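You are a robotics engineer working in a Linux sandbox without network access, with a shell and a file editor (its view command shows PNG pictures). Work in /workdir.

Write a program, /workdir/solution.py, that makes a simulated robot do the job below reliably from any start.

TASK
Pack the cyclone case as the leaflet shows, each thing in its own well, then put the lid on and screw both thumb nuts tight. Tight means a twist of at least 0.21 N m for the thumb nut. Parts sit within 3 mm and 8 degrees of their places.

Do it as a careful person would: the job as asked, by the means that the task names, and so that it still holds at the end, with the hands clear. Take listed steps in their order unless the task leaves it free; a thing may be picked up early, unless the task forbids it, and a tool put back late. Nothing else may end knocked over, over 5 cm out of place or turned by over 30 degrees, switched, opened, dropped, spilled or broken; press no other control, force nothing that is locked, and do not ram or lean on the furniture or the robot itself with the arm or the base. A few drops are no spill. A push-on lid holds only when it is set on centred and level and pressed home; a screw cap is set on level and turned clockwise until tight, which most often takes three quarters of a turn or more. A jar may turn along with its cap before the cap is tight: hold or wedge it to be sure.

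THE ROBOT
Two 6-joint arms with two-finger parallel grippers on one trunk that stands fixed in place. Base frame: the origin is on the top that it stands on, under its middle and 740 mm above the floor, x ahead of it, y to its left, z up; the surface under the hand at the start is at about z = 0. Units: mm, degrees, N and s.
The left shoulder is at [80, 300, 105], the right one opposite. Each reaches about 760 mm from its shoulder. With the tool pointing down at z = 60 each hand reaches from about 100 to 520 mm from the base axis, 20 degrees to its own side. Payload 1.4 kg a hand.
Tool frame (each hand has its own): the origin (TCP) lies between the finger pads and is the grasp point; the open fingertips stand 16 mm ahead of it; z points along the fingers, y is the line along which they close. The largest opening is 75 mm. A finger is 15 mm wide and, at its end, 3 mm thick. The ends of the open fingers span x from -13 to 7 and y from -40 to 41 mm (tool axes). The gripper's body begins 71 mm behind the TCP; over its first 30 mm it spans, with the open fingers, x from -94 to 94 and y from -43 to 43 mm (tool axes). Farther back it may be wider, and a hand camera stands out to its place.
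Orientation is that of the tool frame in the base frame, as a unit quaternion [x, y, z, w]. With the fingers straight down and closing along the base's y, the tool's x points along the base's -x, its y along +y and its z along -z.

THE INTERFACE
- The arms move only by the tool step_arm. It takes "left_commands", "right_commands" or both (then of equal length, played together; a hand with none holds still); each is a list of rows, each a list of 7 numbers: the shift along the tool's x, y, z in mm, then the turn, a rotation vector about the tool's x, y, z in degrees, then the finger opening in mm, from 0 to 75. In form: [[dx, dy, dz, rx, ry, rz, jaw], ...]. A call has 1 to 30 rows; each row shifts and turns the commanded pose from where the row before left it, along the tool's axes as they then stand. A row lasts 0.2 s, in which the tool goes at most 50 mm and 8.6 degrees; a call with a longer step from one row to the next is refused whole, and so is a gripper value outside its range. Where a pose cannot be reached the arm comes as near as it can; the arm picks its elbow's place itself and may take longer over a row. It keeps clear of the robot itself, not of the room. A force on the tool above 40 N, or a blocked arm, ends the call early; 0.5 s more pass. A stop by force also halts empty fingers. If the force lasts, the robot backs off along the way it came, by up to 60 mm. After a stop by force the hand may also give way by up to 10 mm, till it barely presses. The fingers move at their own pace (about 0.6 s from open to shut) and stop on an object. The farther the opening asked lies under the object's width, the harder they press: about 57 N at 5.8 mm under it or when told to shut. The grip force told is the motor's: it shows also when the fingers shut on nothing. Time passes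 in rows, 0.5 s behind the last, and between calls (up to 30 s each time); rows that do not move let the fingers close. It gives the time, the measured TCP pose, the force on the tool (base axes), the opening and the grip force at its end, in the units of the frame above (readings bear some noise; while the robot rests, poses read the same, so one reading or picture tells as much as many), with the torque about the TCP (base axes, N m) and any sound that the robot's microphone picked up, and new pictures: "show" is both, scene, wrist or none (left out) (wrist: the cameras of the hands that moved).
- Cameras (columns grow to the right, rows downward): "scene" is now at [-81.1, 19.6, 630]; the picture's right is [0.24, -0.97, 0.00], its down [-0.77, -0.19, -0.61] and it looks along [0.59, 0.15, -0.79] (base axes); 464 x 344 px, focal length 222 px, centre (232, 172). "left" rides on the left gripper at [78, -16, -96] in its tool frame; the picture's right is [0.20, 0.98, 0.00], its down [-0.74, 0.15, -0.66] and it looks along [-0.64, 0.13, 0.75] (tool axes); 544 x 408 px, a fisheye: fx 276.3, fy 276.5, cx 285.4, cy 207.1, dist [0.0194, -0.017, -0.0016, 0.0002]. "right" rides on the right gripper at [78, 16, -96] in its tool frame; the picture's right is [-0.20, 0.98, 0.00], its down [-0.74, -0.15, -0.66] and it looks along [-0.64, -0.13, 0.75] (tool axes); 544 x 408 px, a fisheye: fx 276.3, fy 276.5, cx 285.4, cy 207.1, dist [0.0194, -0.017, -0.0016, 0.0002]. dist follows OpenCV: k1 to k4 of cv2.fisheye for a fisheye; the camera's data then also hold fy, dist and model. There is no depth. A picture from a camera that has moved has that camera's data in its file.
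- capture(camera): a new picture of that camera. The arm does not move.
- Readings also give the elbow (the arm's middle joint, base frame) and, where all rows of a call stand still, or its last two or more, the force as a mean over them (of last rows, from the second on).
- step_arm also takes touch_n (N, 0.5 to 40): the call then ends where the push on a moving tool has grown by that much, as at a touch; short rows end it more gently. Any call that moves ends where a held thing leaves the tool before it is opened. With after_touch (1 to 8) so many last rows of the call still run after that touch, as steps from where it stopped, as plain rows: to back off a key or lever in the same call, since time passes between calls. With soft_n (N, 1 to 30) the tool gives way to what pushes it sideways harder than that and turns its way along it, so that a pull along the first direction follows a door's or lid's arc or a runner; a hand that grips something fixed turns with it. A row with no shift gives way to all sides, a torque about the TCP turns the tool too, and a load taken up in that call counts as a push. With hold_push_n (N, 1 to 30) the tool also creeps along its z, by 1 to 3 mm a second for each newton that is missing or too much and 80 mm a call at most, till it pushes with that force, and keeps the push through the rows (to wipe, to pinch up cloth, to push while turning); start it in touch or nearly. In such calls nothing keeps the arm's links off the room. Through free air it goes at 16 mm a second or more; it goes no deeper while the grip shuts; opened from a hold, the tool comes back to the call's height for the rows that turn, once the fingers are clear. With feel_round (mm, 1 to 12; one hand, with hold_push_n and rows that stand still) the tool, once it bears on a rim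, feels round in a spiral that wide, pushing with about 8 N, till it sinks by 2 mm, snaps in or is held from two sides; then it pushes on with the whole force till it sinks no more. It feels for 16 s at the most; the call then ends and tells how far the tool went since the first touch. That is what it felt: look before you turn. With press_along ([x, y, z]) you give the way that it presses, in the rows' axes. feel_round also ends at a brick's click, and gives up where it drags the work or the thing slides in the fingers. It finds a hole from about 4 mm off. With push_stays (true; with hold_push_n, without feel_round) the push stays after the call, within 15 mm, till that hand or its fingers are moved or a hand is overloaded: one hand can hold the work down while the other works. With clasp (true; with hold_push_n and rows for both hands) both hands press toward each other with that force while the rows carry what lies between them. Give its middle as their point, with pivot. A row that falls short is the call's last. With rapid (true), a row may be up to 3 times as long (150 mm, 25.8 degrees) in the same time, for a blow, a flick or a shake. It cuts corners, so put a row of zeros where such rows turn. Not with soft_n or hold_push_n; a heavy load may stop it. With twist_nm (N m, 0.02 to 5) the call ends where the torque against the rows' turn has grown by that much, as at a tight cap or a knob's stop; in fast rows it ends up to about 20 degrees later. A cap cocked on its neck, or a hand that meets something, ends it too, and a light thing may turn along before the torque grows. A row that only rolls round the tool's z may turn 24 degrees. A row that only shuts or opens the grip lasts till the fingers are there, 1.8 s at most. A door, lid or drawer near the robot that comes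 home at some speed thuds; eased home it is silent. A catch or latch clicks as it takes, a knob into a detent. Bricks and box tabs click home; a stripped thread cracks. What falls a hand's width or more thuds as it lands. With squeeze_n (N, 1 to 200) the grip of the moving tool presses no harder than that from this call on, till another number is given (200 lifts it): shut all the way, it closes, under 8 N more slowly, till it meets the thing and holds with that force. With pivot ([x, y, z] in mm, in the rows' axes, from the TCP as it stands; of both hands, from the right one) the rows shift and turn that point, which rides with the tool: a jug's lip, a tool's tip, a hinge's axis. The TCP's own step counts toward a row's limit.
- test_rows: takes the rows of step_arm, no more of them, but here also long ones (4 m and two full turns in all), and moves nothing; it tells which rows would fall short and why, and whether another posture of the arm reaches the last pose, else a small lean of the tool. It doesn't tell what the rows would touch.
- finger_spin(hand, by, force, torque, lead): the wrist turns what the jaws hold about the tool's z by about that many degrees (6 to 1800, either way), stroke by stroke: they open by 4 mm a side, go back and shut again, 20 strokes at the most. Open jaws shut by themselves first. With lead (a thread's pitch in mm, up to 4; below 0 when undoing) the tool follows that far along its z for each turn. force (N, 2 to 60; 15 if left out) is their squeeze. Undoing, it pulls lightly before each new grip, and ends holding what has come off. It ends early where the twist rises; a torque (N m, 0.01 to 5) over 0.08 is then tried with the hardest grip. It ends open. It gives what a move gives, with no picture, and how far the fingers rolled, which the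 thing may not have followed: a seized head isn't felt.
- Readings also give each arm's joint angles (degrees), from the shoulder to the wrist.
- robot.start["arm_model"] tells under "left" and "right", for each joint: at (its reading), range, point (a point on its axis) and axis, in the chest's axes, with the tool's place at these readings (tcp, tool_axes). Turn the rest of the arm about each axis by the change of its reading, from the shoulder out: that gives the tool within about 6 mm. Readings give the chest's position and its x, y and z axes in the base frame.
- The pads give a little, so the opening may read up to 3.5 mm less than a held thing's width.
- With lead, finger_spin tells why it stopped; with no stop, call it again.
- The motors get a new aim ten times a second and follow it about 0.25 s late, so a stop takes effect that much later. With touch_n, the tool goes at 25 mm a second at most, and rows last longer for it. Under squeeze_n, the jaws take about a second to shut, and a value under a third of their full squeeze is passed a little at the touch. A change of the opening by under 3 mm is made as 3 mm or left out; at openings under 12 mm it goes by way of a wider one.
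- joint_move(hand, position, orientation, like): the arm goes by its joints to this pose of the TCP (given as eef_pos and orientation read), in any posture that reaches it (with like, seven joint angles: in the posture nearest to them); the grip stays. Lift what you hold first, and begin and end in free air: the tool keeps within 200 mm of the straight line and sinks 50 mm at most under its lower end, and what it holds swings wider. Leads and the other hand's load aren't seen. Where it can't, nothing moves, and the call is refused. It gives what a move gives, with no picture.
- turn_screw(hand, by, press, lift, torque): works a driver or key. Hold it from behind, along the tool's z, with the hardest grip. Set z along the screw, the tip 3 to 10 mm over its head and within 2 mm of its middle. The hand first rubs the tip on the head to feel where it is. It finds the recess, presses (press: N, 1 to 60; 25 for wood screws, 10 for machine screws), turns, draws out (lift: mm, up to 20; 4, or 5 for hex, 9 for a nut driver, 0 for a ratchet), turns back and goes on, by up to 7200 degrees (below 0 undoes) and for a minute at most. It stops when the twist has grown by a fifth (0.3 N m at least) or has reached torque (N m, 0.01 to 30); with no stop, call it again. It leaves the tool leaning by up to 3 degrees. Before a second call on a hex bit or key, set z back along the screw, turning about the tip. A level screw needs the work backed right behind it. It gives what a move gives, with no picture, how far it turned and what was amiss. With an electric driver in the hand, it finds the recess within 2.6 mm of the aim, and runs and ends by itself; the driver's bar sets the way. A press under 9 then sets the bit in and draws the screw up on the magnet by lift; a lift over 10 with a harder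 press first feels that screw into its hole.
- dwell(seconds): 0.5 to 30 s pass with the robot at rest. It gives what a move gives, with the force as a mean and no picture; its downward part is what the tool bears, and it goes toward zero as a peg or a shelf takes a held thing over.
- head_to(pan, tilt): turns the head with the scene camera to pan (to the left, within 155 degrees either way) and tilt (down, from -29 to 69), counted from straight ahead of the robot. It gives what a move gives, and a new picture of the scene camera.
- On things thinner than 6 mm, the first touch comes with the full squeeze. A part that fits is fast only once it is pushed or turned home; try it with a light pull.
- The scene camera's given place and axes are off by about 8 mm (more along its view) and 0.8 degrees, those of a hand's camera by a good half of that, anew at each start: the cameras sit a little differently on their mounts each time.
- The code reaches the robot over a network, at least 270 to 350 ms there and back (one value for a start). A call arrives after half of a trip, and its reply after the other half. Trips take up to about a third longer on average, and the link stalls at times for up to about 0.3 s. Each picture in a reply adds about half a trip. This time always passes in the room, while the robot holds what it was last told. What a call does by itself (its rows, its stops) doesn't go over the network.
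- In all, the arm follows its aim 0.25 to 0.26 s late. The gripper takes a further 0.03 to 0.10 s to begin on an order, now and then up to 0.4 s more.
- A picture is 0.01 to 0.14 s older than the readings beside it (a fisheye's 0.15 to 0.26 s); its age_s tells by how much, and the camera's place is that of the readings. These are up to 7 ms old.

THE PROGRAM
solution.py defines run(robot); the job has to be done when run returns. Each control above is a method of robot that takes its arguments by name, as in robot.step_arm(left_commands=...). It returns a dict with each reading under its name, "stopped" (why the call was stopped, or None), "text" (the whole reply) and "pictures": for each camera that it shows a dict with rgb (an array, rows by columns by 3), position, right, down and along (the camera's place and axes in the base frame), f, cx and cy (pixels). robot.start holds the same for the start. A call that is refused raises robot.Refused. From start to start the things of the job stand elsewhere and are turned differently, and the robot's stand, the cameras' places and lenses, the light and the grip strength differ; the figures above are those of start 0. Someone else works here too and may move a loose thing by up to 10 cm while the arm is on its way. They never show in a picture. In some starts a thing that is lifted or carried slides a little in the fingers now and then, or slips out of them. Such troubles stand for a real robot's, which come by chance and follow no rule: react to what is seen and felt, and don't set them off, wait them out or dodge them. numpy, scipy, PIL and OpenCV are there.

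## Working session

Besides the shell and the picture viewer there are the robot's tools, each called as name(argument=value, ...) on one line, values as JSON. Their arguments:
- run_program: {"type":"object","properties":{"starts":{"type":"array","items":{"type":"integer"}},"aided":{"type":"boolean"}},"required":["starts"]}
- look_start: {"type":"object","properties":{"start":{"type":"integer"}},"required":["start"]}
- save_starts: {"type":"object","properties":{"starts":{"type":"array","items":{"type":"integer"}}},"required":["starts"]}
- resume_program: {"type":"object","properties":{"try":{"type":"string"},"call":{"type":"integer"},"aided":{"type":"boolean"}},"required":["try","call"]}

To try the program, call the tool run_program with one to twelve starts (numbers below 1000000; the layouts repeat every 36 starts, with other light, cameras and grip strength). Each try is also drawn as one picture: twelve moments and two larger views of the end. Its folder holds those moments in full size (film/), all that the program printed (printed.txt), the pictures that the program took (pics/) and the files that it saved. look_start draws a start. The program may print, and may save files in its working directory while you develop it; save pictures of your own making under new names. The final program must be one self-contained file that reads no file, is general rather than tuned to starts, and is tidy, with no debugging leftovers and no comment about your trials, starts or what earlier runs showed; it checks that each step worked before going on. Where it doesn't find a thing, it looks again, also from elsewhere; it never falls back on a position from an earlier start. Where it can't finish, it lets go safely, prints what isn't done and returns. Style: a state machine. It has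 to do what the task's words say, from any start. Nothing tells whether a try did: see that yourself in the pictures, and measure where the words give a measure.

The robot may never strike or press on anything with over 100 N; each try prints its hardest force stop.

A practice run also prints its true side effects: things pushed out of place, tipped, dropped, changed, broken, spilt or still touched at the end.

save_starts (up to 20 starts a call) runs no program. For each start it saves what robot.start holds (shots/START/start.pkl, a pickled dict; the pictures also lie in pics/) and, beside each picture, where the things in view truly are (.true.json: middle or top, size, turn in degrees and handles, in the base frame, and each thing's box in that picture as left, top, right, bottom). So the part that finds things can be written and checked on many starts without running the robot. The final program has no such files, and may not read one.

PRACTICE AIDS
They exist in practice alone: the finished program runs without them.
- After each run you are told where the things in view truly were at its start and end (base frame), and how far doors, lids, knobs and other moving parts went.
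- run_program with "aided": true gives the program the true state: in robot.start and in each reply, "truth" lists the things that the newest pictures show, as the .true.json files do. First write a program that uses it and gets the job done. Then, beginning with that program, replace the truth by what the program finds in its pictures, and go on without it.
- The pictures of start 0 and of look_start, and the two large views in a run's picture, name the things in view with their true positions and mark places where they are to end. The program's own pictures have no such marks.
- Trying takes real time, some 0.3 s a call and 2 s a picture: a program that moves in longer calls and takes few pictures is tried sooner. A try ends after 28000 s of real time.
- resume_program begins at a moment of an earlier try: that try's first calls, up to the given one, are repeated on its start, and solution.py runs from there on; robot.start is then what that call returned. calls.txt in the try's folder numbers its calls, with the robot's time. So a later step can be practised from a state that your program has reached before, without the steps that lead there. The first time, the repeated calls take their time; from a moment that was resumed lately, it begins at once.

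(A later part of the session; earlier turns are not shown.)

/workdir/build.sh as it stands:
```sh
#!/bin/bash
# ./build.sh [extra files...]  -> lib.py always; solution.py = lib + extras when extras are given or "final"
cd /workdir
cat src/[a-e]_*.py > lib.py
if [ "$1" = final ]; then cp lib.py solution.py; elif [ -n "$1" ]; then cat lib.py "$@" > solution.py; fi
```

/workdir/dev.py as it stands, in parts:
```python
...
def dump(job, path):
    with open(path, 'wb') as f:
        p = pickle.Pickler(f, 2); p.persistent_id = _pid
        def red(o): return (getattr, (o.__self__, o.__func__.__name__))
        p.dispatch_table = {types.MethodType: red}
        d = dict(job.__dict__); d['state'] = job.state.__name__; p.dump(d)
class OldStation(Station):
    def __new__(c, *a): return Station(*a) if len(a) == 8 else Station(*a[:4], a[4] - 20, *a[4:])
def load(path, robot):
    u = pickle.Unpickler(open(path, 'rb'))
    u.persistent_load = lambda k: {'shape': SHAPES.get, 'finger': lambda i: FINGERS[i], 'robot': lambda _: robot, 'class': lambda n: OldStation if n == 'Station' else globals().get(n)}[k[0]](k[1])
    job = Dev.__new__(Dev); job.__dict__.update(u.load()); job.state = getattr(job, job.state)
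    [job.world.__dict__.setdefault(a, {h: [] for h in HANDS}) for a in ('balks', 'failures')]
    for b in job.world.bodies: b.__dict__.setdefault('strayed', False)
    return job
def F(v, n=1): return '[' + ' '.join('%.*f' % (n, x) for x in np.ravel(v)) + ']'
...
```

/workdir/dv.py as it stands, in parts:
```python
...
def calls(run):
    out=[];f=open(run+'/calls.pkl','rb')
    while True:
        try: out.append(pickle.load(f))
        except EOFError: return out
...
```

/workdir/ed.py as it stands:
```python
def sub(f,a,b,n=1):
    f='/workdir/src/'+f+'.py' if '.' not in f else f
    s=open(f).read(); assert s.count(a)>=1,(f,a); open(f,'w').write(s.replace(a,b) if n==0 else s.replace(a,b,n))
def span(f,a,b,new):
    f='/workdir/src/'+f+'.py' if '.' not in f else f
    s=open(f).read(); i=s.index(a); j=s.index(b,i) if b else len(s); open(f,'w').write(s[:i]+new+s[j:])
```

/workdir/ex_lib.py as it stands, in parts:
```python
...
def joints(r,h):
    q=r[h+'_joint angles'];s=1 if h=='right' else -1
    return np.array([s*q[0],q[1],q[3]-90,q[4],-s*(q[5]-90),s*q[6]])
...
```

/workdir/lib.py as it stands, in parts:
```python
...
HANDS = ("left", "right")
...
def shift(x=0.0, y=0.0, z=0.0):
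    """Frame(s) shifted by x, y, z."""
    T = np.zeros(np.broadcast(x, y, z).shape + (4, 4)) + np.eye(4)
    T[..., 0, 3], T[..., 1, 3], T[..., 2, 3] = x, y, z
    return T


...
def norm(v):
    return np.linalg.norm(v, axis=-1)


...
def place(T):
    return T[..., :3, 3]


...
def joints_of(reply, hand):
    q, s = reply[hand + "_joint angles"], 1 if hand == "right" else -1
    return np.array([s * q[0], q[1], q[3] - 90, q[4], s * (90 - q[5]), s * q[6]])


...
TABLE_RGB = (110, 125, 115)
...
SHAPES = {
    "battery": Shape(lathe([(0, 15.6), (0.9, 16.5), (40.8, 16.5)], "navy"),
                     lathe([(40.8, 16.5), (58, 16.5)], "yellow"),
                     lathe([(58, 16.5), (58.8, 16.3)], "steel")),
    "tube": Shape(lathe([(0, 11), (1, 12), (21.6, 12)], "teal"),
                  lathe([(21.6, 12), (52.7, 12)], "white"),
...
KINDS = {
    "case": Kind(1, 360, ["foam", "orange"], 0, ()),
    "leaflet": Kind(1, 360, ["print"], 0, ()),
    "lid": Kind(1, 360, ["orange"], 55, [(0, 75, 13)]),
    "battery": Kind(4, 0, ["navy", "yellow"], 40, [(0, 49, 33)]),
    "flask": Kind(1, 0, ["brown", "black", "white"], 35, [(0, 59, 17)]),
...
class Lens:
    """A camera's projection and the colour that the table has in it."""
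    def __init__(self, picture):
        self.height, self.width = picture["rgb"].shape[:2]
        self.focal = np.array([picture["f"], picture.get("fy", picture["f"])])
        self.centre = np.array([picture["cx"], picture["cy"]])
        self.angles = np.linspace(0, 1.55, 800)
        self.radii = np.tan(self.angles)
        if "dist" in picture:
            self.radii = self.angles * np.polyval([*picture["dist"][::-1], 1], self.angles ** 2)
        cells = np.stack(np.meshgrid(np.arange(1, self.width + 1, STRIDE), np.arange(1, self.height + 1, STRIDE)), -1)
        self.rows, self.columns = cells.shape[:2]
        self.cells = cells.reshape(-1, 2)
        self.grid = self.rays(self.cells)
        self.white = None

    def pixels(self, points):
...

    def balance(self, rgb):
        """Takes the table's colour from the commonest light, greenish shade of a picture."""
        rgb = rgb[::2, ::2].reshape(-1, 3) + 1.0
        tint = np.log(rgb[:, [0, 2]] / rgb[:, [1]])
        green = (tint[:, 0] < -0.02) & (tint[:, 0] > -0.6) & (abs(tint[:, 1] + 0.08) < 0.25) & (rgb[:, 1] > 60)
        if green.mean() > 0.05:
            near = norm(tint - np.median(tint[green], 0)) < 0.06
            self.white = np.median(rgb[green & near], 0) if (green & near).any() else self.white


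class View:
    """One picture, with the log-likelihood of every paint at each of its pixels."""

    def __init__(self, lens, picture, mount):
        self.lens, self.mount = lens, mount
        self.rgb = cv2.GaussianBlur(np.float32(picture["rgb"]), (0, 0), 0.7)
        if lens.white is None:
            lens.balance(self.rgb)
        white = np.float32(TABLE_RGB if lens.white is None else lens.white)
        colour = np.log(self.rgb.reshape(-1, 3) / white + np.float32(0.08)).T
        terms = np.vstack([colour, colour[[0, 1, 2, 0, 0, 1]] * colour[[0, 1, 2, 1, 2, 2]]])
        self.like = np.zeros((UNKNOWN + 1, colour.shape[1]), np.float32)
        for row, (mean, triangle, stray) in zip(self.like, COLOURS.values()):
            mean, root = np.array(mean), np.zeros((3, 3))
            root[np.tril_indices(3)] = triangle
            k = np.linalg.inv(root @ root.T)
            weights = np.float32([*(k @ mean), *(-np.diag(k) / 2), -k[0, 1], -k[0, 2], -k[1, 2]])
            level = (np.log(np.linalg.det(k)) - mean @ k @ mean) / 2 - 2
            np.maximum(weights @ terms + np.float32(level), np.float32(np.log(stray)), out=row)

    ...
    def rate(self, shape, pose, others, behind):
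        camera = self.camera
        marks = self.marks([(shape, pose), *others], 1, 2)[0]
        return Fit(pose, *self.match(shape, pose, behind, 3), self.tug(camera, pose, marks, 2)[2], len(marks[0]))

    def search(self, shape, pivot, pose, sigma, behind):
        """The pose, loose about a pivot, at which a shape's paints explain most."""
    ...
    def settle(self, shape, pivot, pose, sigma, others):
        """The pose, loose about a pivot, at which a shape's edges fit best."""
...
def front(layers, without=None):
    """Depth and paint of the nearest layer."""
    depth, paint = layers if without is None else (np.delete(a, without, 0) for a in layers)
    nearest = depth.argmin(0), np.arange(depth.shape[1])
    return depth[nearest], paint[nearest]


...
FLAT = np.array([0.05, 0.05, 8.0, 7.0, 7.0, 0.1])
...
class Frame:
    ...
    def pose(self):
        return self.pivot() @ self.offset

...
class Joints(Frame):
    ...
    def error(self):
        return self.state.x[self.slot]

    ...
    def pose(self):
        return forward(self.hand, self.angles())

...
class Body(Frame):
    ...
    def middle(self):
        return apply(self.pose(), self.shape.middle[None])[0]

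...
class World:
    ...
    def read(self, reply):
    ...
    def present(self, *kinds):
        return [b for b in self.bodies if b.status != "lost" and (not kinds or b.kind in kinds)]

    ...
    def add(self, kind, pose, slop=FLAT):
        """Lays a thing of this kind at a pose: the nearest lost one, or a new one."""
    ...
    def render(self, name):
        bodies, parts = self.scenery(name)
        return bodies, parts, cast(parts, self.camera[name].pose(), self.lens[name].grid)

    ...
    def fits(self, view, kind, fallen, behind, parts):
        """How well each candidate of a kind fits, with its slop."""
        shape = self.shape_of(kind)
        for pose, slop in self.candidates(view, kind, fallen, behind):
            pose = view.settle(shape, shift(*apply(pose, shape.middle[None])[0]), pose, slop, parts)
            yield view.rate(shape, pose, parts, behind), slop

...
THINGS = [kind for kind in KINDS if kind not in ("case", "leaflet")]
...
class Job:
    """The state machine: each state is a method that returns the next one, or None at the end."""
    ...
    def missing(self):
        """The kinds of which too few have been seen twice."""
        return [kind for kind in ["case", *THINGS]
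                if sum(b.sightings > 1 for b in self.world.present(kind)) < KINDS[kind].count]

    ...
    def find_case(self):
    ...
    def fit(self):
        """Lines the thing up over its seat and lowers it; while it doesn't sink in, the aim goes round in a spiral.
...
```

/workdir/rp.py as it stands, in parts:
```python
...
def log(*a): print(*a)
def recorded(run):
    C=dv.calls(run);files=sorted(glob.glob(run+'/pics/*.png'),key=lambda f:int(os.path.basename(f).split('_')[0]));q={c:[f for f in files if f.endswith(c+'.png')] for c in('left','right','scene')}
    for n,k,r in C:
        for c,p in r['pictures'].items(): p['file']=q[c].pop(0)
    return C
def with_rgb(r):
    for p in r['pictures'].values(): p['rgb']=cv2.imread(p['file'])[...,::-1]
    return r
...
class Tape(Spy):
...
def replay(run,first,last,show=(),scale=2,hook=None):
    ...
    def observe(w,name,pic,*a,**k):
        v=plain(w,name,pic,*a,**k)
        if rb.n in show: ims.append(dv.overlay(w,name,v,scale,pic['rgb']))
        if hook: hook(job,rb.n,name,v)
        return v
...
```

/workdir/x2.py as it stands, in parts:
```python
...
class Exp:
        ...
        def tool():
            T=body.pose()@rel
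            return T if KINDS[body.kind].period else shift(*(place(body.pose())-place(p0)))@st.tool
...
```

View /workdir/v/o.png

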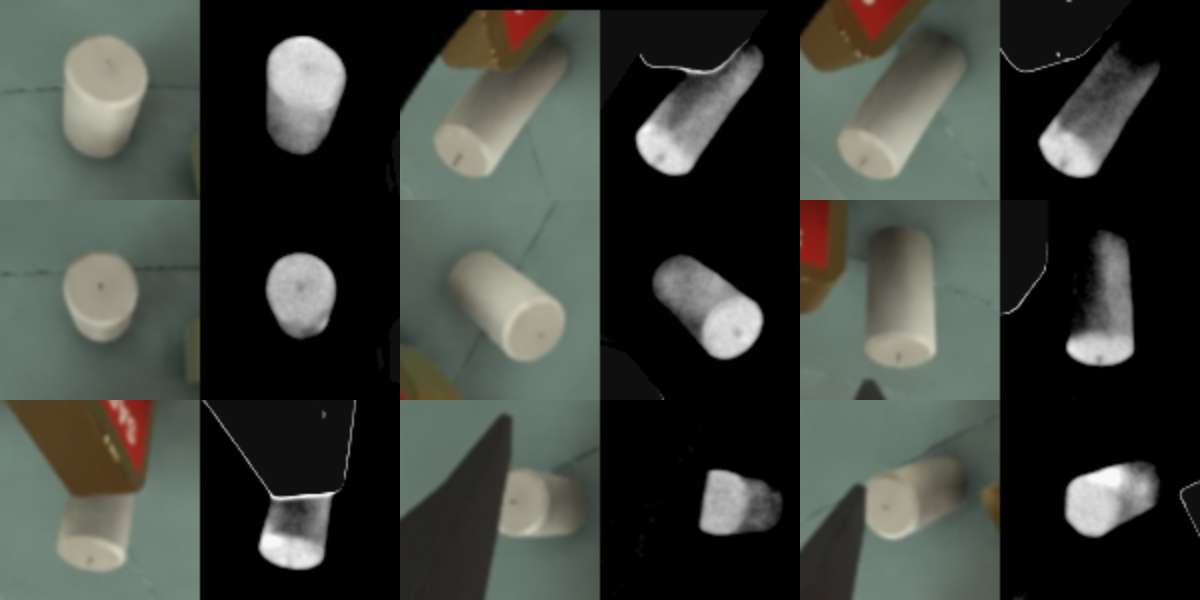

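```bash
cd /workdir; cat > /tmp/b.py <<'E'
import sys;sys.argv=['x'];exec(open('rp.py').read())
def est(f):
    rgb=cv2.GaussianBlur(np.float32(cv2.imread(f)[...,::-1]),(0,0),0.7)
    L=Lens.__new__(Lens);L.white=None;L.balance(rgb);return L.white
def ch(w): return np.r_[np.log(w[[0,2]]/w[1])*100,w[1]]
out={}
for run in sorted(glob.glob('runs/03[56]_start*')):
    s=run[5:]
    for c in HANDS:
        fs=sorted(glob.glob(run+'/pics/*_%s.png'%c),key=lambda f:int(os.path.basename(f).split('_')[0]))[:30]
        E=[est(f) for f in fs];E=np.array([ch(e) for e in E if e is not None]);out[run,c]=E
        m=np.median(E,0)
        s+='  | %s first %s m3 %s m5 %s all %s sd %s'%(c[0],F(E[0]-m,0),F(np.median(E[:3],0)-m,0),F(np.median(E[:5],0)-m,0),F(m,0),F(E.std(0),0))
    print(s)
pickle.dump(out,open('/tmp/wb.pkl','wb'))
E
python /tmp/b.py 2>&1 | cut -c1-260
```

```text
035_start31  | l first [-2 1 28] m3 [-2 1 28] m5 [-1 1 11] all [-11 -10 115] sd [1 1 17]  | r first [2 -0 -14] m3 [1 -0 -8] m5 [1 -0 -8] all [-17 -5 120] sd [1 0 9]
035_start38  | l first [-2 1 31] m3 [-0 1 2] m5 [-0 1 -2] all [-10 -8 125] sd [2 1 16]  | r first [-1 -0 -9] m3 [0 -0 7] m5 [0 -0 -3] all [-10 -8 112] sd [2 1 13]
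035_start46  | l first [-1 1 16] m3 [0 0 9] m5 [-1 0 1] all [-15 -4 115] sd [2 1 10]  | r first [1 -1 -5] m3 [0 -0 -1] m5 [0 0 1] all [-9 -8 118] sd [1 0 13]
035_start47  | l first [2 -1 -1] m3 [-0 -1 -1] m5 [-0 -1 1] all [-7 -14 118] sd [2 1 21]  | r first [-0 -0 11] m3 [-0 0 1] m5 [-1 0 11] all [-9 -13 128] sd [2 1 17]
035_start48  | l first [-2 2 32] m3 [-0 2 5] m5 [1 -0 -7] all [-12 -4 115] sd [2 1 15]  | r first [2 -1 -35] m3 [0 -1 -31] m5 [2 -1 -28] all [-12 -5 142] sd [1 1 18]
035_start49  | l first [-1 1 16] m3 [-1 1 16] m5 [-1 1 13] all [-8 -14 120] sd [1 1 17]  | r first [1 -1 -12] m3 [-0 0 -1] m5 [0 -0 -11] all [-6 -15 114] sd [1 1 15]
035_start50  | l first [-1 0 25] m3 [-0 0 14] m5 [-0 0 11] all [-13 -7 113] sd [1 1 14]  | r first [0 -2 -22] m3 [-1 0 1] m5 [-1 0 1] all [-10 -7 116] sd [1 1 9]
035_start52  | l first [1 1 10] m3 [1 1 10] m5 [1 0 1] all [-8 -6 110] sd [1 1 14]  | r first [1 -1 1] m3 [1 -0 1] m5 [0 -0 1] all [-11 -5 129] sd [1 0 13]
035_start54  | l first [-2 -0 17] m3 [-2 0 17] m5 [-0 -0 10] all [-8 -8 110] sd [2 1 11]  | r first [1 -1 4] m3 [0 -0 4] m5 [-1 -0 4] all [-11 -6 119] sd [2 1 15]
035_start55  | l first [-1 3 45] m3 [-0 2 25] m5 [0 2 32] all [-10 -6 125] sd [1 1 22]  | r first [0 -1 0] m3 [-1 -1 13] m5 [-1 -0 12] all [-9 -7 110] sd [2 1 12]
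035_start56  | l first [2 -1 0] m3 [3 -1 -21] m5 [3 -1 -21] all [-11 -9 119] sd [3 1 18]  | r first [1 -1 -6] m3 [1 -1 -26] m5 [-1 -1 -22] all [-12 -7 148] sd [1 1 15]
035_start57  | l first [3 -2 -2] m3 [0 -0 4] m5 [0 -0 4] all [-8 -5 115] sd [1 1 10]  | r first [-1 -0 -15] m3 [-1 -0 -3] m5 [-1 -0 0] all [-4 -11 129] sd [1 0 7]
036_start31  | l first [-1 0 18] m3 [-1 0 18] m5 [-2 0 23] all [-11 -10 125] sd [2 1 20]  | r first [2 -0 -15] m3 [1 0 -8] m5 [1 -0 -8] all [-17 -5 121] sd [1 1 12]
036_start58  | l first [-1 2 31] m3 [-0 2 10] m5 [-1 1 10] all [-10 -11 108] sd [2 2 16]  | r first [0 -1 -0] m3 [-1 1 6] m5 [-1 1 6] all [-13 -10 129] sd [1 1 12]
036_start60  | l first [1 0 29] m3 [1 -0 18] m5 [1 -0 8] all [-16 -1 108] sd [1 1 12]  | r first [-1 -1 -14] m3 [-1 0 1] m5 [-1 -0 -0] all [-13 -3 106] sd [1 0 13]
036_start62  | l first [0 1 19] m3 [1 1 -2] m5 [0 0 -2] all [-9 -11 137] sd [1 1 16]  | r first [0 -2 -19] m3 [0 -1 -3] m5 [0 -2 -19] all [-14 -6 166] sd [1 1 19]
036_start63  | l first [5 -2 -8] m3 [-2 -0 -6] m5 [1 -2 -7] all [-13 -8 130] sd [2 2 23]  | r first [1 -1 -6] m3 [0 0 -1] m5 [-0 0 1] all [-16 -7 123] sd [1 1 12]
036_start64  | l first [-2 1 43] m3 [-2 1 30] m5 [-1 1 35] all [-8 -12 103] sd [1 1 15]  | r first [0 -1 -1] m3 [-0 -0 -1] m5 [-0 -0 -1] all [-7 -12 109] sd [1 0 10]
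036_start65  | l first [-1 0 14] m3 [-1 0 14] m5 [-0 -0 14] all [-13 -5 115] sd [1 1 14]  | r first [0 -1 -9] m3 [-1 0 4] m5 [-1 0 4] all [-15 -5 101] sd [1 0 7]
036_start66  | l first [3 -3 -20] m3 [-0 0 10] m5 [-0 0 10] all [-7 -10 111] sd [1 1 9]  | r first [-0 -0 2] m3 [-2 1 3] m5 [-2 1 7] all [-5 -11 103] sd [1 1 12]
036_start67  | l first [-0 1 14] m3 [-1 1 14] m5 [-1 0 8] all [-9 -12 124] sd [1 1 12]  | r first [1 -1 -9] m3 [-0 -0 -3] m5 [-0 -0 -5] all [-8 -13 114] sd [1 0 12]
036_start68  | l first [1 -1 -14] m3 [-0 -1 8] m5 [-0 -1 8] all [-10 -9 102] sd [1 1 11]  | r first [0 -0 -3] m3 [-1 0 16] m5 [-1 0 16] all [-10 -12 106] sd [2 1 12]
036_start69  | l first [-1 3 36] m3 [1 3 36] m5 [1 1 19] all [-8 -13 127] sd [1 1 18]  | r first [-1 -0 5] m3 [-1 0 11] m5 [-1 -0 5] all [-8 -13 111] sd [1 1 10]
036_start72  | l first [-1 2 26] m3 [-0 1 18] m5 [-0 1 18] all [-8 -11 112] sd [1 1 15]  | r first [1 -1 -7] m3 [-0 -0 2] m5 [0 -0 -1] all [-7 -10 112] sd [1 1 10]
```

View /workdir/runs/036_start63/pics/000_left.png

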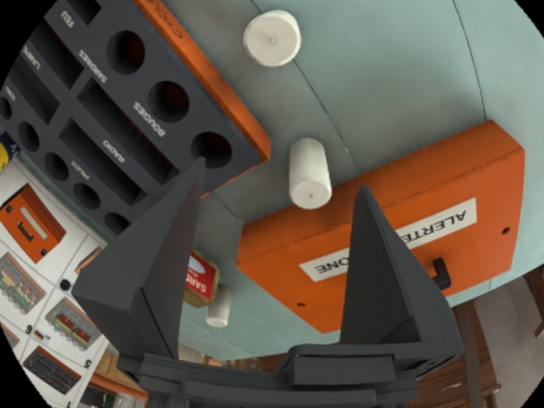

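```bash
cd /workdir; for r in runs/03[1256]_start*; do echo -n "$(basename $r):$(awk '/survey > choose|survey > finish/{exit} /survey > survey/{n++} END{print n+0}' $r/log.txt) "; done; echo; cat ed.py; cat train.py | head -50; cat col3.py | head -50
```

```text
031_start18:11 031_start21:7 031_start24:6 031_start25:7 031_start26:8 031_start27:5 031_start28:8 031_start29:6 031_start30:7 031_start31:6 031_start32:11 031_start33:6 032_start31:7 032_start36:20 032_start38:9 032_start40:12 032_start41:9 032_start42:11 032_start43:5 032_start44:12 032_start45:7 032_start51:10 032_start53:8 032_start61:8 035_start31:6 035_start38:7 035_start46:12 035_start47:13 035_start48:7 035_start49:14 035_start50:10 035_start52:5 035_start54:8 035_start55:8 035_start56:13 035_start57:7 036_start31:4 036_start58:8 036_start60:7 036_start62:10 036_start63:61 036_start64:10 036_start65:7 036_start66:9 036_start67:7 036_start68:9 036_start69:7 036_start72:13 
def sub(f,a,b,n=1):
    f='/workdir/src/'+f+'.py' if '.' not in f else f
    s=open(f).read(); assert s.count(a)>=1,(f,a); open(f,'w').write(s.replace(a,b) if n==0 else s.replace(a,b,n))
def span(f,a,b,new):
    f='/workdir/src/'+f+'.py' if '.' not in f else f
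    s=open(f).read(); i=s.index(a); j=s.index(b,i) if b else len(s); open(f,'w').write(s[:i]+new+s[j:])
"""Track the logged pictures from true poses; store poses for colour and size fitting."""
from dv import *
World.review=lambda *a:[]
out=[]
LIDS={'016':shift(593,457)@turn(2,59)}
for run in RUNS+['runs/016_start2']:
    s,R,th=data(run)
    w=World(s);lay_truth(w,th)
    if '016' in run: w.add('lid',LIDS['016']);w.add('nut',shift(230,-182));w.add('nut',shift(307,-157));w.present('leaflet')[0].lay(w.present('case')[0].pose()@shift(-20,268))
    if '016' not in run: w.present('leaflet')[0].status='lost';w.find_leaflet('scene',w.observe('scene',s['pictures']['scene']))
    for c in s['pictures']: View(w.lens[c],s['pictures'][c],None)
    if '008' in run: R=R[3:]+R[:3]
    for rep in range(2):
      for i,r in enumerate(R):
        w.read(r)
        for c,p in r['pictures'].items():
            v=w.observe(c,p,[k for k in('lid','nut') if len(w.present(k))<KINDS[k].count] if c!='scene' else ())
            if rep: out.append(dict(run=run,name=c,pic=p,white=w.lens[c].white,cam=w.camera[c].pose(),reply={k:x for k,x in r.items() if k!='pictures'},x=w.state.x.copy(),
                bodies=[(b.kind,b.pose(),getattr(b,'true',None)) for b in w.present()],parts=[T for _,T in w.scenery(c)[1]]))
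    C=w.present('case')[0].pose()
    print(run,len(R),[(b.kind,untwist(inv(C)@b.pose())[2:5].round()) for b in w.present('lid','nut','leaflet')])
pickle.dump(out,open('track.pkl','wb'))
from dv import *
import sys
S={}
for f in ['colours.pkl']+sorted(glob.glob('col_*.pkl')):
    for k,v in pickle.load(open(f,'rb')).items(): S.setdefault(k,[]).extend(v)
def fit(c):
    mu=np.median(c,0);cov=np.full((3,3),.05)+np.eye(3)*.01;e=.2
    for _ in range(30):
        x=c-mu;p=(1-e)*np.exp(-.5*np.sum(x@np.linalg.inv(cov)*x,1))/np.sqrt(np.linalg.det(cov)*(2*np.pi)**3);r=p/(p+e*.47)
        mu=r@c/r.sum();x=c-mu;cov=(x.T*r)@x/r.sum()+1e-4*np.eye(3);e=max(1-r.mean(),.02)
    return mu,cov,e
B=np.array([[1,1,1],[1,-1,0],[0,-1,1.]]);B[0]/=3
out={}
for p in PAINT:
    ks=[k for k in S if k[0]==p and sum(map(len,S[k]))>100]
    for k in ks:
        c=np.vstack(S[k]);mu,cov,e=fit(c)
        if p in sys.argv[2:]: print('%-8s %-9s %5d'%(*k,len(c)),B@mu,np.sqrt(np.diag(B@cov@B.T)),'%.2f'%e)
    out[p]=fit(np.vstack([RANDOM.permutation(np.vstack(S[k]))[:800 if k[1][-1]=='+' else 1500] for k in ks]))
if sys.argv[1]=='w':
  with open('src/b_colours.py','w') as f:
    f.write('# ---------------------------------------------------------------- colours\n# A colour is log(rgb / rgb of the table + 0.08).  Each paint has a mean, the lower triangle of the\n# root of its covariance, and a share of stray pixels such as print and glints.\n\nTABLE_RGB = (110, 125, 115)\nCOLOURS = {\n')
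    for p,(mu,cov,e) in out.items():
        cov=cov*1.3+np.eye(3)*.015**2+np.full((3,3),.1**2)
        l=np.linalg.cholesky(cov)[np.tril_indices(3)]
        e={'table':1.0,'print':.6,'foam':.1}.get(p,min(max(e,.03),.3))
        f.write('    "%s": ((%s), (%s), %.2f),\n'%(p,', '.join('%.2f'%x for x in mu),', '.join('%.3f'%x for x in l),e))
    f.write('}\n\n\n')
```

```bash
cd /workdir; cp -r src old/src_ctx11; cat > /tmp/e.py <<'E'
from ed import *
sub('c_vision','''        self.white = None
''','''        self.shades = []
''')
span('c_vision','''    def balance(self, rgb):''','''class View:''','''    def balance(self, rgb):
        """The table's colour: the commonest light, greenish shade of the first pictures."""
        if len(self.shades) < 25:
            rgb = rgb[::2, ::2].reshape(-1, 3) + 1.0
            tint = np.log(rgb[:, [0, 2]] / rgb[:, [1]])
            green = (tint[:, 0] < -0.02) & (tint[:, 0] > -0.6) & (abs(tint[:, 1] + 0.08) < 0.25) & (rgb[:, 1] > 60)
            if green.mean() > 0.05:
                near = norm(tint - np.median(tint[green], 0)) < 0.06
                self.shades += [np.median(rgb[green & near], 0)] if (green & near).any() else []
        shades = np.array(self.shades or [TABLE_RGB])
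        return np.median(shades / shades[:, [1]], 0) * np.median(shades[:, 1])


''')
sub('c_vision','''        if lens.white is None:
            lens.balance(self.rgb)
        white = np.float32(TABLE_RGB if lens.white is None else lens.white)
        colour = np.log(self.rgb.reshape(-1, 3) / white + np.float32(0.08)).T
''','''        colour = np.log(self.rgb.reshape(-1, 3) / np.float32(lens.balance(self.rgb)) + np.float32(0.08)).T
''')
sub('dev.py','''    for b in job.world.bodies: b.__dict__''','''    for l in job.world.lens.values(): l.__dict__.setdefault('shades', [l.__dict__.get('white')] * 25)
    for b in job.world.bodies: b.__dict__''')
E
python /tmp/e.py 2>&1 || PYTHONPATH=. python /tmp/e.py; ./build.sh; cat > /tmp/a.py <<'E'
import sys;sys.argv=['x'];exec(open('rp.py').read())
run='runs/036_start63'
C=recorded(run)
job=load(run+'/ck_0143_finish.pkl',None);w=job.world
for l in w.lens.values(): l.shades=[]
for n,k,r in C[:60]:
    for c,p in with_rgb(r)['pictures'].items(): x=w.lens[c].balance(cv2.GaussianBlur(np.float32(p['rgb']),(0,0),.7)); print(c[0],F(x,0),end=' ')
print()
for n in (134,120,126,62,137,52,64,33,118):
    r=with_rgb(C[n][2]); w.read(r)
    name=[c for c in r['pictures']][0]
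    cb=[b for b in w.bodies if b.kind=='candle' and b.status=='lost'][0]
    v=w.observe(name,r['pictures'][name])
    _,parts,layers=w.render(name);behind=front(layers)
    sh=SHAPES['candle'];pose=cb.pose()
    p=v.search(sh,shift(*cb.middle()),pose,FLAT*(1,1,0,1,1,1),behind)[0]
    p=v.settle(sh,shift(*cb.middle()),p,FLAT,parts);f=v.rate(sh,p,parts,behind)
    print(n,name,'col %.2f area %.0f sup %.0f/%d'%(f.gain/f.area,f.area,f.support,f.marks),f.good,f.fair,F(place(p),0),'|',[('%.2f %.0f/%d'%(g.gain/g.area,g.support,g.marks),F(place(g.pose),0)) for g,_ in w.fits(v,'candle',False,behind,parts) if norm(place(g.pose)-place(p))<30],
      '| others',['%.2f %.0f/%d'%(b.fit.gain/b.fit.area,b.fit.support,b.fit.marks) for b in w.present('candle') if b.fit])
E
python /tmp/a.py 2>&1 | cut -c1-500
```

```text
s [132 146 136] r [101 117 109] l [112 122 110] l [114 128 117] l [106 124 114] r [102 119 112] r [104 122 115] r [105 123 115] r [106 124 116] r [105 123 115] l [107 123 113] l [108 123 112] l [107 123 113] l [109 124 114] l [112 129 119] l [116 133 123] l [112 128 119] l [108 124 114] l [108 123 113] l [109 124 114] r [105 124 116] r [105 124 116] l [112 128 119] l [109 124 114] l [108 123 113] l [109 124 113] l [109 125 114] l [110 126 116] l [111 126 116] 
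134 left col 3.57 area 1846 sup 33/36 True True [695 251 -0] | [('3.56 35/37', '[695 251 -0]'), ('3.61 34/36', '[695 251 -0]')] | others []
120 left col 2.99 area 1972 sup 23/28 True True [696 252 0] | [('2.97 22/29', '[696 251 0]'), ('2.55 14/35', '[708 252 0]'), ('2.90 10/18', '[695 252 0]'), ('1.85 10/24', '[681 250 0]'), ('1.68 9/42', '[724 255 0]')] | others ['3.88 14/14']
126 left col 2.09 area 2206 sup 20/33 True True [696 251 0] | [('2.15 32/42', '[696 251 0]'), ('2.10 30/43', '[696 251 0]'), ('1.93 8/46', '[706 248 -0]'), ('2.07 30/44', '[696 251 0]'), ('1.79 6/44', '[721 245 0]')] | others []
62 left col 3.56 area 1195 sup 27/30 True True [694 252 0] | [('3.50 26/30', '[694 252 -0]')] | others []
137 left col 3.34 area 1924 sup 36/39 True True [695 252 0] | [('3.27 34/38', '[695 252 0]'), ('3.30 37/39', '[695 252 -0]'), ('3.27 34/38', '[695 252 0]'), ('3.28 26/29', '[695 252 0]'), ('2.20 10/38', '[700 240 0]')] | others ['2.04 13/18']
52 left col 2.04 area 2136 sup 31/43 True True [695 251 0] | [('1.99 30/42', '[695 251 0]'), ('2.10 29/43', '[695 251 0]'), ('2.16 14/45', '[705 249 0]'), ('2.05 31/44', '[696 251 0]'), ('1.98 18/42', '[706 248 0]'), ('1.62 14/41', '[722 245 0]')] | others []
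64 left col 3.00 area 1304 sup 21/23 True True [696 252 0] | [('3.29 21/22', '[696 252 0]'), ('3.20 22/23', '[696 252 0]'), ('3.12 20/22', '[696 252 -0]'), ('3.08 21/22', '[696 252 0]'), ('3.01 10/19', '[688 249 0]')] | others []
33 left col 2.75 area 1217 sup 22/26 True True [696 252 0] | [('2.93 20/25', '[696 252 -0]')] | others ['2.67 34/37']
118 left col 3.03 area 1521 sup 27/32 True True [695 252 0] | [('2.97 23/31', '[695 252 -0]'), ('3.17 19/31', '[698 255 0]'), ('3.13 26/33', '[695 252 0]'), ('3.31 15/29', '[699 256 0]')] | others ['1.82 31/37']
```

```bash
cd /workdir; cat pas.py; cat st2.py | head -30; sed -n 80,120p dev.py | cut -c1-220; cat spy.py | cut -c1-200
```

```text
"""python pas.py RUN ck last kind [show..]: feeds pictures to the checkpointed world without the job's logic"""
import sys
a=sys.argv[1:];sys.argv=['x'];exec(open('rp.py').read())
run=glob.glob('runs/'+a[0])[0];first,last,kind=int(a[1]),int(a[2]),a[3];show=list(map(int,a[4:]))
ck=sorted(glob.glob(run+'/ck_%04d_*'%first),key=os.path.getmtime)[0];rb=Tape(run,first,last);job=load(ck,rb);w=job.world;ims=[]
for b in w.bodies:
    b.__dict__.setdefault('strayed',False)
    if b.status=='held' and os.environ.get('LOSE'): b.lay(b.pose());b.status='lost'
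for n in range(first+1,last+1):
    name,k,r=rb.C[n-rb.base];w.read(r)
    for c,p in with_rgb(r)['pictures'].items():
        missing=job.missing();lost=[b.kind for b in w.bodies if b.status=='lost' and (b.sightings>1 or b.strayed)];t=time.time()
        v=w.observe(c,p,missing,[k for k in missing if k in lost]);rb.truth=r.get('truth')
        print(n,c,'%.1fs'%(time.time()-t),*['%s %s tilt %.0f s%d |'%(job.cmp(b),F(b.middle(),0),between(b.pose()[:3,2],Z),b.sightings) for b in w.present(kind) if b.status!='packed'])
        if n in show: ims.append(dv.overlay(w,c,v,2 if len(show)<5 else 1,p['rgb']))
if ims: dv.save('o',dv.mosaic(ims,2 if len(show)<5 else 3))
import re,glob,sys,collections
tot=collections.defaultdict(list)
for f in sorted(glob.glob('runs/%s_start*/log.txt'%sys.argv[1])):
    n=0;o=[]
    for l in open(f):
        m=re.search(r'plunge fit (\w+)',l)
        if m: n+=1;k=m[1]
        if re.search(r'\] fit > ',l) and n:
            ok='recover' not in l;o.append('%s%d%s'%(k[:3],n,'' if ok else '!'));tot[k].append(n+(not ok)*10);n=0
    print(f.split('/')[1],' '.join(o))
for k,v in tot.items(): print(k,len(v),'first %.0f%%'%(100*sum(x==1 for x in v)/len(v)),'<=3 %.0f%%'%(100*sum(x<=3 for x in v)/len(v)),'fail',sum(x>10 for x in v))
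        p = s.plan; more = ''
        if name == 'choose' and p and s.state == s.approach:
            more = '%s %s cost %.0f lean %.0f open %.0f at %s -> %s' % (p.body.kind, p.pick.hand, p.cost, between((p.pick.pose @ p.pick.hold)[:3, 2], -Z), p.pick.opening, F(p.body.middle(), 0), p.seat[1:3] if p.seat else
        if name == 'survey' and s.state == s.choose: more = ' | '.join(s.cmp(b) for b in s.world.present() if s.true(b) and 0)
        if name == 'screw': more = '%s %s %s' % (F(p.stroke, 0), s.robot.twisted, s.true(p.body) and [s.true(p.body)[k] for k in ('foot_top_z', 'yaw')])
        if name == 'grip': more = s.arm.reading('width')
        s.say(name, '>', s.state and s.state.__name__, more, 'cpu %.0f' % (time.process_time() - t))
        if STOP_AT and STOP_AT(s): s.state = None
def run(robot):
    rb = Spy(robot)
    try:
        ck = RESUME and robot.start['t'] > 1 and __import__('glob').glob('/workdir/runs/%s*/ck_%04d_%s.pkl' % RESUME)[0]
        if ck:
            job = load(ck, rb); rb.n = int(os.path.basename(ck)[3:7]); open('base.txt', 'w').write(str(rb.n))
        else: job = Dev(rb)
        job.run()
        print('packed', len(job.packed), 'tight', dict(job.turned).values(), 'setbacks', sum(job.setbacks.values()), 'calls', rb.n)
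    except Exception: log(traceback.format_exc()); print(traceback.format_exc()[-600:])


# ---- dev only
import pickle, time, traceback
np.set_printoptions(precision=2, suppress=True, linewidth=170)
NAME = {'cyclone case': 'case', 'large battery': 'battery', 'tablet tube': 'tube', 'antiseptic flask': 'flask', 'pocket radio': 'radio', 'pocket torch': 'torch', 'flat sardine tin': 'tin', 'storm cand
def tpose(t): return shift(t['centre'][0], t['centre'][1], t['foot_top_z'][0]) @ turn(2, t['yaw'])
class Spy:
    def __init__(s, robot):
        s.rb = robot; s.start = robot.start; s.Refused = robot.Refused; s.f = open('calls.pkl', 'wb'); s.n = 0; s.keep('start', {}, robot.start); s.truth = robot.start.get('truth'); s.last = robot.sta
    def keep(s, name, k, r):
        r = dict(r); r['pictures'] = {c: {a: b for a, b in p.items() if a != 'rgb'} for c, p in r.get('pictures', {}).items()}
        pickle.dump((name, k, r), s.f); s.f.flush()
    def __getattr__(s, name):
        def call(**k):
            r = getattr(s.rb, name)(**k); s.n += 1; s.keep(name, k, r); s.truth = r.get('truth'); s.last = r
            h = 'left' if 'left_commands' in k else 'right'
            if 'twist_nm' in k: s.twisted = r[h + '_moment'], r[h + '_contact_force'], bool(r['stopped'])
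            if len(k.get(h + '_commands', ())) == 3: s.torques.append(r[h + '_moment'][2])
            if r.get('sound') or 'sound' in r['text']: log('      SOUND', r.get('sound'), [l for l in r['text'].split('\n') if 'sound' in l])
            return r
        return call
LOG = None
def log(*a):
    global LOG
    LOG = LOG or open('log.txt', 'w'); print(*a, file=LOG, flush=True)
```

```bash
cd /workdir; cat > twb.py <<'E'
import sys,re
a=sys.argv[1:];sys.argv=['x'];exec(open('rp.py').read())
mode=a[0]
if mode=='old':
    plain=Lens.balance
    def bal(s,rgb):
        if s.shades: return s.shades[0]
        return plain(s,rgb)
    Lens.balance=bal
from collections import defaultdict
S=defaultdict(list)
for run in sorted(glob.glob('runs/036_start*')):
    last=min(int(re.search(r'\[(\d+) \d+\] survey > (choose|finish)',open(run+'/log.txt').read())[1]),64)
    rb=Tape(run,0,last);job=Job(rb);w=job.world
    job.find_case();done=None;seen=set()
    for n in range(1,last+1):
        r=rb.C[n][2];w.read(r)
        for c,p in with_rgb(r)['pictures'].items():
            first=c not in seen;seen.add(c)
            w.observe(c,p,[] if first else job.missing())
            for b in w.present():
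                if b.fit and b.fit.marks>15: S[b.kind].append((b.fit.gain/b.fit.area,b.fit.support/b.fit.marks,b.fit.good,b.fit.fair))
            if not job.missing() and not done: done=n
    print(run[5:],last,done,job.missing(),'extra',[k for k in THINGS if len(w.present(k))>KINDS[k].count],'lost',[b.kind for b in w.bodies if b.status=='lost'],flush=True)
for k,v in sorted(S.items()): print(k,len(v),F(np.mean(v,0),2),F(np.percentile(np.array(v)[:,0],10),2))
E
(timeout 560 python twb.py old > /tmp/old.txt 2>&1 &); timeout 560 python twb.py new > /tmp/new.txt 2>&1; sleep 15; paste -d'\n' /tmp/old.txt /tmp/new.txt | cut -c1-160
```

```text
036_start31 19 19 [] extra [] lost []
036_start31 19 19 [] extra [] lost []
036_start58 30 30 [] extra [] lost []
036_start58 30 30 [] extra [] lost []
036_start60 25 25 [] extra [] lost []
036_start60 25 21 [] extra [] lost []
036_start62 33 33 [] extra ['candle'] lost []
036_start62 33 33 [] extra [] lost []
036_start63 64 None ['candle'] extra [] lost []
036_start63 64 31 [] extra ['candle'] lost []
036_start64 32 32 [] extra [] lost []
036_start64 32 32 [] extra ['nut'] lost []
036_start65 27 27 [] extra [] lost []
036_start65 27 27 [] extra [] lost []
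036_start66 32 32 [] extra [] lost []
036_start66 32 32 [] extra [] lost []
036_start67 25 19 [] extra [] lost []
036_start67 25 23 [] extra ['candle'] lost []
036_start68 29 None ['tube'] extra [] lost []
036_start68 29 27 [] extra ['flask'] lost []
036_start69 27 27 [] extra ['nut'] lost []
036_start69 27 27 [] extra [] lost []
036_start72 42 42 [] extra [] lost []
036_start72 42 42 [] extra [] lost ['candle']
bandage 58 [2.18 0.67 0.88 0.90] [0.95]
bandage 59 [2.27 0.70 0.90 0.93] [1.09]
battery 212 [1.39 0.81 0.95 0.99] [0.65]
battery 220 [1.50 0.81 0.96 0.99] [0.82]
candle 182 [3.24 0.82 0.98 0.98] [1.95]
candle 203 [3.38 0.79 0.93 0.93] [2.62]
case 142 [2.17 0.81 0.99 1.00] [1.91]
case 142 [2.23 0.81 0.99 1.00] [2.00]
flask 66 [1.42 0.78 0.88 0.94] [0.51]
flask 69 [1.56 0.78 0.94 0.97] [0.73]
lid 62 [1.81 0.80 0.89 0.94] [0.89]
lid 64 [1.91 0.77 0.86 0.88] [0.84]
matchbox 55 [1.48 0.80 0.91 0.95] [0.58]
matchbox 55 [1.47 0.81 0.93 0.95] [0.45]
nut 76 [2.82 0.87 1.00 1.00] [2.12]
nut 77 [2.85 0.86 1.00 1.00] [2.24]
radio 59 [2.42 0.82 1.00 1.00] [1.63]
radio 63 [2.47 0.81 1.00 1.00] [1.69]
tin 124 [1.68 0.78 0.93 0.95] [0.78]
tin 131 [1.79 0.79 0.95 0.98] [0.83]
torch 59 [1.82 0.74 0.92 0.95] [0.97]
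torch 60 [1.89 0.74 0.93 0.95] [1.05]
tube 69 [1.29 0.77 0.83 0.90] [0.38]
tube 69 [1.39 0.76 0.87 0.93] [0.44]
```

```bash
cd /workdir; python - <<'E'
import sys;sys.argv=['x'];exec(open('rp.py').read())
for n,(name,k,r) in enumerate(dv.calls('runs/036_start67')):
    if r.get('stopped') and 'torque' not in r['stopped']: print(n,r['stopped'][:200])
E
grep -n -B12 -A8 "didn't get to the tube" runs/036_start67/log.txt | cut -c1-200; python st2.py 036 | cut -c1-200
```

```text
121 stopped in row 1 (left hand): the force on the tool passed its limit at 40 N (the readings are from after the stop); the commanded pose is now the measured one
97-[115 266]    look tube loose fit 1.8 25/57 err [-12.1 19.3 -0.1] tilt 0/0 -flask
98-[115 266] approach > choose  cpu 1
99-[115 266] choose > survey  cpu 0
100-[117 271]    look  +flask[518 74 33]
101-[117 271] survey > survey  cpu 1
102-[119 275]    look 
103-[119 275] survey > survey  cpu 0
104-[119 275] survey > choose  cpu 0
105-[119 275] choose > approach tube left cost 9 lean 25 open 46 at [551 112 33] -> (63, 71) cpu 2
106-[121 284]    look tube loose fit 1.5 51/58 err [0.2 -0.1 -0.1] tilt 0/0
107-[123 286]    look tube loose fit 1.5 48/64 err [0.2 -0.1 -0.0] tilt 0/0
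108-[126 293]    plunge approach tube [-0.1 7.4 -3.0 3.5] [0.1 -0.7 0.8 -0.7] -> [-0.2 -3.1 0.5 -0.3] F [6 -4 1]
109:[129 297] SETBACK approach Setback("the hand didn't get to the tube")
110-[129 297] approach > recover  cpu 1
111-[133 302]    look tube loose fit 1.6 50/58 err [0.3 -0.1 -0.1] tilt 0/0
112-[133 302] recover > choose  cpu 1
113-[133 302] choose > approach flask left cost 9 lean 25 open 39 at [519 73 32] -> (107, 71) cpu 3
114-[135 309]    look flask loose fit 0.7 44/69 err [-0.0 -0.3 -0.7] tilt 0/0
115-[137 312]    look flask loose fit 0.8 47/68 err [-0.2 -0.3 -0.7] tilt 0/0
116-[140 319]    plunge approach flask [-0.2 0.7 -0.5 1.8] [-0.1 0.6 -0.3 -0.4] -> [0.4 -0.1 0.8 1.4] F [5 -2 1]
117-[140 319] approach > grip  cpu 1
036_start31 bat1 bat1 bat1 bat2 tub1 fla3 rad9! rad5 tor1 tin2 tin1 can1 can2 can7 mat3 ban1 lid1 nut1 nut2
036_start58 bat1 bat1 bat1 bat1 tub1 fla2 rad9! rad9! tor1 rad1 tin1 tin1 can1 can1 can1 ban1 mat4 lid1 nut1 nut4
036_start60 bat1 bat1 bat2 bat1 fla1 tub1 rad9! rad7 tor1 tin1 tin1 can1 can1 can4 ban2 mat1 lid1 nut1 nut1
036_start62 bat1 bat1 bat3 bat1 fla3 tub1 rad1 tor1 tin2 tin1 can2 can1 can1 ban1 mat9! mat4 lid1 nut1 nut1
036_start63 
036_start64 bat1 bat1 bat6 bat1 tub2 fla2 rad1 tor1 tin2 tin2 can1 can1 can7 mat2 ban2 lid1 nut2 nut3
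036_start65 bat1 bat1 bat1 bat2 tub1 fla1 rad3 tor1 tin1 tin1 can1 can2 can3 mat1 ban1 lid1 nut2 nut1
036_start66 bat1 bat2 bat9! bat1 bat1 fla1 tub1 tor1 rad1 rad2 rad3 tin2 tin2 can1 can1 can1 mat1 ban1 lid1 nut1 nut1
036_start67 bat1 bat1 bat1 bat1 fla1 tub2 rad1 tor1 tin1 tin2 can2 can2 can2 mat3 ban1 lid1 nut1 nut2
036_start68 bat1 bat1 bat1 bat1 tub2 fla4 tor1 rad3 tin2 tin2 can1 can1 can1 ban1 mat4 lid1 nut1 nut1
036_start69 bat1 bat1 bat3 bat1 fla1 tub9 rad2 tor1 tin1 tin2 can2 can2 can1 mat1 ban9! ban4 lid1 nut1 nut1
036_start72 bat2 bat1 bat1 bat9 fla1 tub1 rad8 tor2 tin1 tin1 can2 can1 can1 ban3 mat1 lid1 nut1 nut1
battery 45 first 78% <=3 93% fail 1
tube 11 first 64% <=3 91% fail 0
flask 11 first 55% <=3 91% fail 0
radio 17 first 29% <=3 59% fail 4
torch 11 first 91% <=3 100% fail 0
tin 22 first 55% <=3 100% fail 0
candle 33 first 61% <=3 91% fail 0
matchbox 12 first 42% <=3 67% fail 1
bandage 12 first 58% <=3 83% fail 1
lid 11 first 100% <=3 100% fail 0
nut 22 first 73% <=3 95% fail 0
```

```bash
cd /workdir; python - <<'E'
import sys;sys.argv=['x'];exec(open('rp.py').read())
C=dv.calls('runs/036_start67')
for n in range(110,131):
    name,k,r=C[n]
    print(n,name,len(k.get('left_commands',[])),len(k.get('right_commands',[])),F(r['left_eef_pos'],0),F(joints_of(r,'left')),F(r['left_contact_force'],0),F(r['left_moment'],2),(r['stopped'] or '')[:30], 'reach' in r['text'])
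print(C[121][2]['text'][:900])
E
sed -n 88,98p runs/036_start67/log.txt | cut -c1-200
```

```text
110 step_arm 2 0 [498 98 73] [-28.3 42.0 -31.2 70.3 24.7 -83.7] [5 -2 2] [0.07 0.07 -0.06]  False
111 step_arm 1 0 [498 98 73] [-28.3 42.0 -31.1 70.3 24.7 -83.7] [2 -2 0] [0.06 0.08 -0.04]  False
112 step_arm 4 0 [500 97 155] [-28.3 39.8 -45.3 80.7 24.7 -81.8] [1 -1 -2] [-0.15 -0.16 0.02]  False
113 step_arm 1 0 [500 98 155] [-28.3 39.8 -45.3 80.7 24.7 -81.9] [2 -2 -1] [-0.06 -0.10 0.01]  False
114 step_arm 9 0 [558 100 173] [-23.4 48.8 -63.1 71.7 10.4 -21.1] [-8 3 -5] [-0.06 -0.30 0.05]  False
115 step_arm 1 0 [558 101 172] [-23.4 48.8 -62.9 71.6 10.4 -21.1] [-9 3 -5] [-0.13 -0.28 0.05]  False
116 step_arm 14 0 [526 89 174] [-12.7 42.2 -46.0 76.4 -21.9 -89.8] [11 -2 4] [0.10 0.01 -0.03]  False
117 step_arm 1 0 [525 90 172] [-12.7 42.2 -45.6 76.4 -21.9 -89.8] [3 -1 1] [0.08 -0.03 -0.03]  False
118 step_arm 6 0 [533 154 151] [1.5 37.7 -18.1 59.0 -52.3 -101.1] [0 0 0] [0.10 0.03 -0.01]  False
119 step_arm 1 0 [532 154 151] [1.5 37.7 -18.1 59.0 -52.3 -101.1] [5 1 1] [0.07 -0.02 0.00]  False
120 step_arm 19 0 [566 98 181] [-23.2 49.2 -64.8 70.5 10.1 -21.5] [-11 5 -8] [-0.30 -0.51 0.03]  False
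121 step_arm 1 0 [561 100 145] [-23.1 51.2 -61.6 70.8 10.0 -21.4] [10 -4 3] [0.05 0.04 0.00] stopped in row 1 (left hand):  False
122 step_arm 3 0 [563 96 105] [-23.6 53.4 -57.1 67.3 10.6 -21.4] [1 -0 2] [0.03 0.08 -0.03]  False
123 step_arm 1 0 [563 96 105] [-23.6 53.4 -57.1 67.3 10.6 -21.4] [1 0 1] [0.01 0.10 -0.08]  False
124 step_arm 6 0 [567 94 101] [-23.6 53.2 -55.6 65.3 10.6 -21.7] [13 -6 2] [0.00 0.09 -0.01]  False
125 step_arm 6 0 [574 91 106] [-23.6 53.9 -57.5 64.5 10.3 -21.6] [11 -5 2] [0.08 0.03 -0.01]  False
126 step_arm 6 0 [576 91 75] [-23.6 53.0 -49.0 57.9 10.8 -21.7] [6 -4 1] [0.06 0.05 -0.03]  False
127 step_arm 2 0 [566 94 72] [-23.7 50.2 -43.6 56.4 10.8 -21.7] [6 -3 2] [0.02 0.06 0.00]  False
128 step_arm 4 0 [569 94 72] [-23.6 49.1 -41.2 53.7 10.4 -21.5] [8 -4 3] [0.02 0.06 0.02]  False
129 step_arm 3 0 [568 94 71] [-23.6 48.5 -39.8 52.6 10.5 -21.5] [-1 1 -1] [-0.04 -0.03 0.01]  False
130 step_arm 1 0 [568 94 72] [-23.6 48.5 -39.8 52.6 10.4 -21.5] [1 -1 -1] [-0.01 -0.03 0.00]  False
t: 283.5
left_eef_pos: [561.0, 100.1, 145.1]
left_orientation: [-0.007, 0.963, -0.019, 0.268]
left_contact_force: [9.8, -3.6, 3.4]
left_mean force: [-23.54, 11.0, -16.73]
left_moment: [0.05, 0.04, 0.0]
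left_width: 45.7
left_finger_force: 0.1
left_joint angles: [23.1, 51.2, 0.0, 28.4, 70.8, 100.0, 21.4]
left_elbow: [266.9, 211.0, 271.1]
right_eef_pos: [135.6, -509.4, 248.9]
right_orientation: [0.59, 0.767, -0.133, 0.214]
right_contact_force: [0.0, -0.1, 1.0]
right_mean force: [0.6, -0.66, 0.32]
right_moment: [-0.03, -0.01, 0.01]
right_width: 42.1
right_finger_force: 0.1
right_joint angles: [-71.7, -20.7, 0.0, 94.0, 77.6, 88.9, 3.7]
right_elbow: [37.0, -230.2, 351.9]
left joints allow a turn about the tool's z of: [140.0, -90.0]
chest position: [0.1, 0.2, 105.0]
chest axes: [[1.0, 0.0, 0.0], [0.0, 1.0, 0.0], [0.0, 0.0, 1.0]]
head pan, tilt: [12.5, 60.6]
stops so far: 1, the hardest at 40 N
[104 245]    lower 49 foot [1.6 0.0 49.5] tilt 0.4 F [-2 2 -3]
[105 246]    look battery held fit 3.0 71/83 err [0.1 0.2 -1.2] tilt 1/1
[109 255]    plunge fit battery [4.4 -1.4 0.7 -1.3] [4.0 1.6 -0.5 2.6] [4.2 -0.8 1.5 -2.2] -> [1.6 0.1 0.5 -1.0] F [1 -1 1]
[109 255] fit > sink  cpu 0
[110 256]    lower 13 foot [-0.2 0.1 12.8] tilt 0.1 F [5 -2 2]
[110 256] sink > release  cpu 0
[113 260]    look battery loose fit 2.9 51/61 err [0.3 0.2 -1.5] tilt 1/0
[113 260] release > choose  cpu 0
[113 260] choose > approach tube left cost 9 lean 25 open 46 at [551 113 33] -> (63, 71) cpu 2
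[115 266]    look tube loose fit 1.8 25/57 err [-12.1 19.3 -0.1] tilt 0/0 -flask
[115 266] approach > choose  cpu 1
```

```bash
cd /workdir; cp lib.py /tmp/lib_new.py; cat old/src_ctx11/[a-e]_*.py > lib.py; ls runs/036_start67/ck_011*; python - <<'E' 2>&1 | cut -c1-200
import sys;sys.argv=['x'];exec(open('rp.py').read())
def hook(job,n,name,v): print(n,F(job.world.joints['left'].error()),F(job.world.state.x[job.world.tool['left'].slot]))
replay('runs/036_start67',113,121,show=(115,121),scale=1,hook=hook)
E
cp /tmp/lib_new.py lib.py
```

```text
runs/036_start67/ck_0110_release.pkl
runs/036_start67/ck_0113_approach.pkl
runs/036_start67/ck_0113_choose.pkl
runs/036_start67/ck_0115_choose.pkl
runs/036_start67/ck_0119_approach.pkl
runs/036_start67/ck_0119_choose.pkl
[113 260] choose > approach tube left cost 9 lean 25 open 46 at [551 113 33] -> (63, 71) cpu 2
115 [0.9 1.0 0.1 6.0 -0.5 -0.4] [0.0 0.8 0.2 14.7 3.9 4.1]
[115 266]    look tube loose fit 1.4 48/60 err [0.5 0.2 -0.5] tilt 0/0
117 [0.9 1.1 0.1 6.0 -0.5 -0.4] [0.6 0.0 0.0 -0.3 2.9 0.6]
[117 271]    look tube loose fit 1.8 39/47 err [-0.2 -0.1 -0.6] tilt 0/0
[118 274]    plunge approach tube [-84.1 29.2 -49.2 -52.0] [-84.1 29.2 -49.2 -52.0] [-84.1 29.2 -49.2 -52.0] -> [-84.1 29.2 -49.2 -82.0] F [0 0 0]
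[118 274] SETBACK approach Setback("the hand didn't get to the tube")
[118 274] approach > recover  cpu 1
119 [0.9 1.1 0.1 6.0 -0.5 -0.4] [0.2 0.2 0.2 0.8 -0.2 1.2]
[119 275]    look tube loose fit 2.1 46/56 err [-0.2 -0.1 -0.6] tilt 0/0
[119 275] recover > choose  cpu 0
[119 275] choose > approach flask left cost 9 lean 25 open 39 at [519 73 32] -> (107, 71) cpu 2
121 [0.9 1.0 0.1 6.0 -0.4 -0.4] [1.0 -1.7 -0.5 3.4 4.2 -6.7]
[121 284]    look flask loose fit 1.4 49/74 err [-0.4 -0.0 -1.0] tilt 0/0
```

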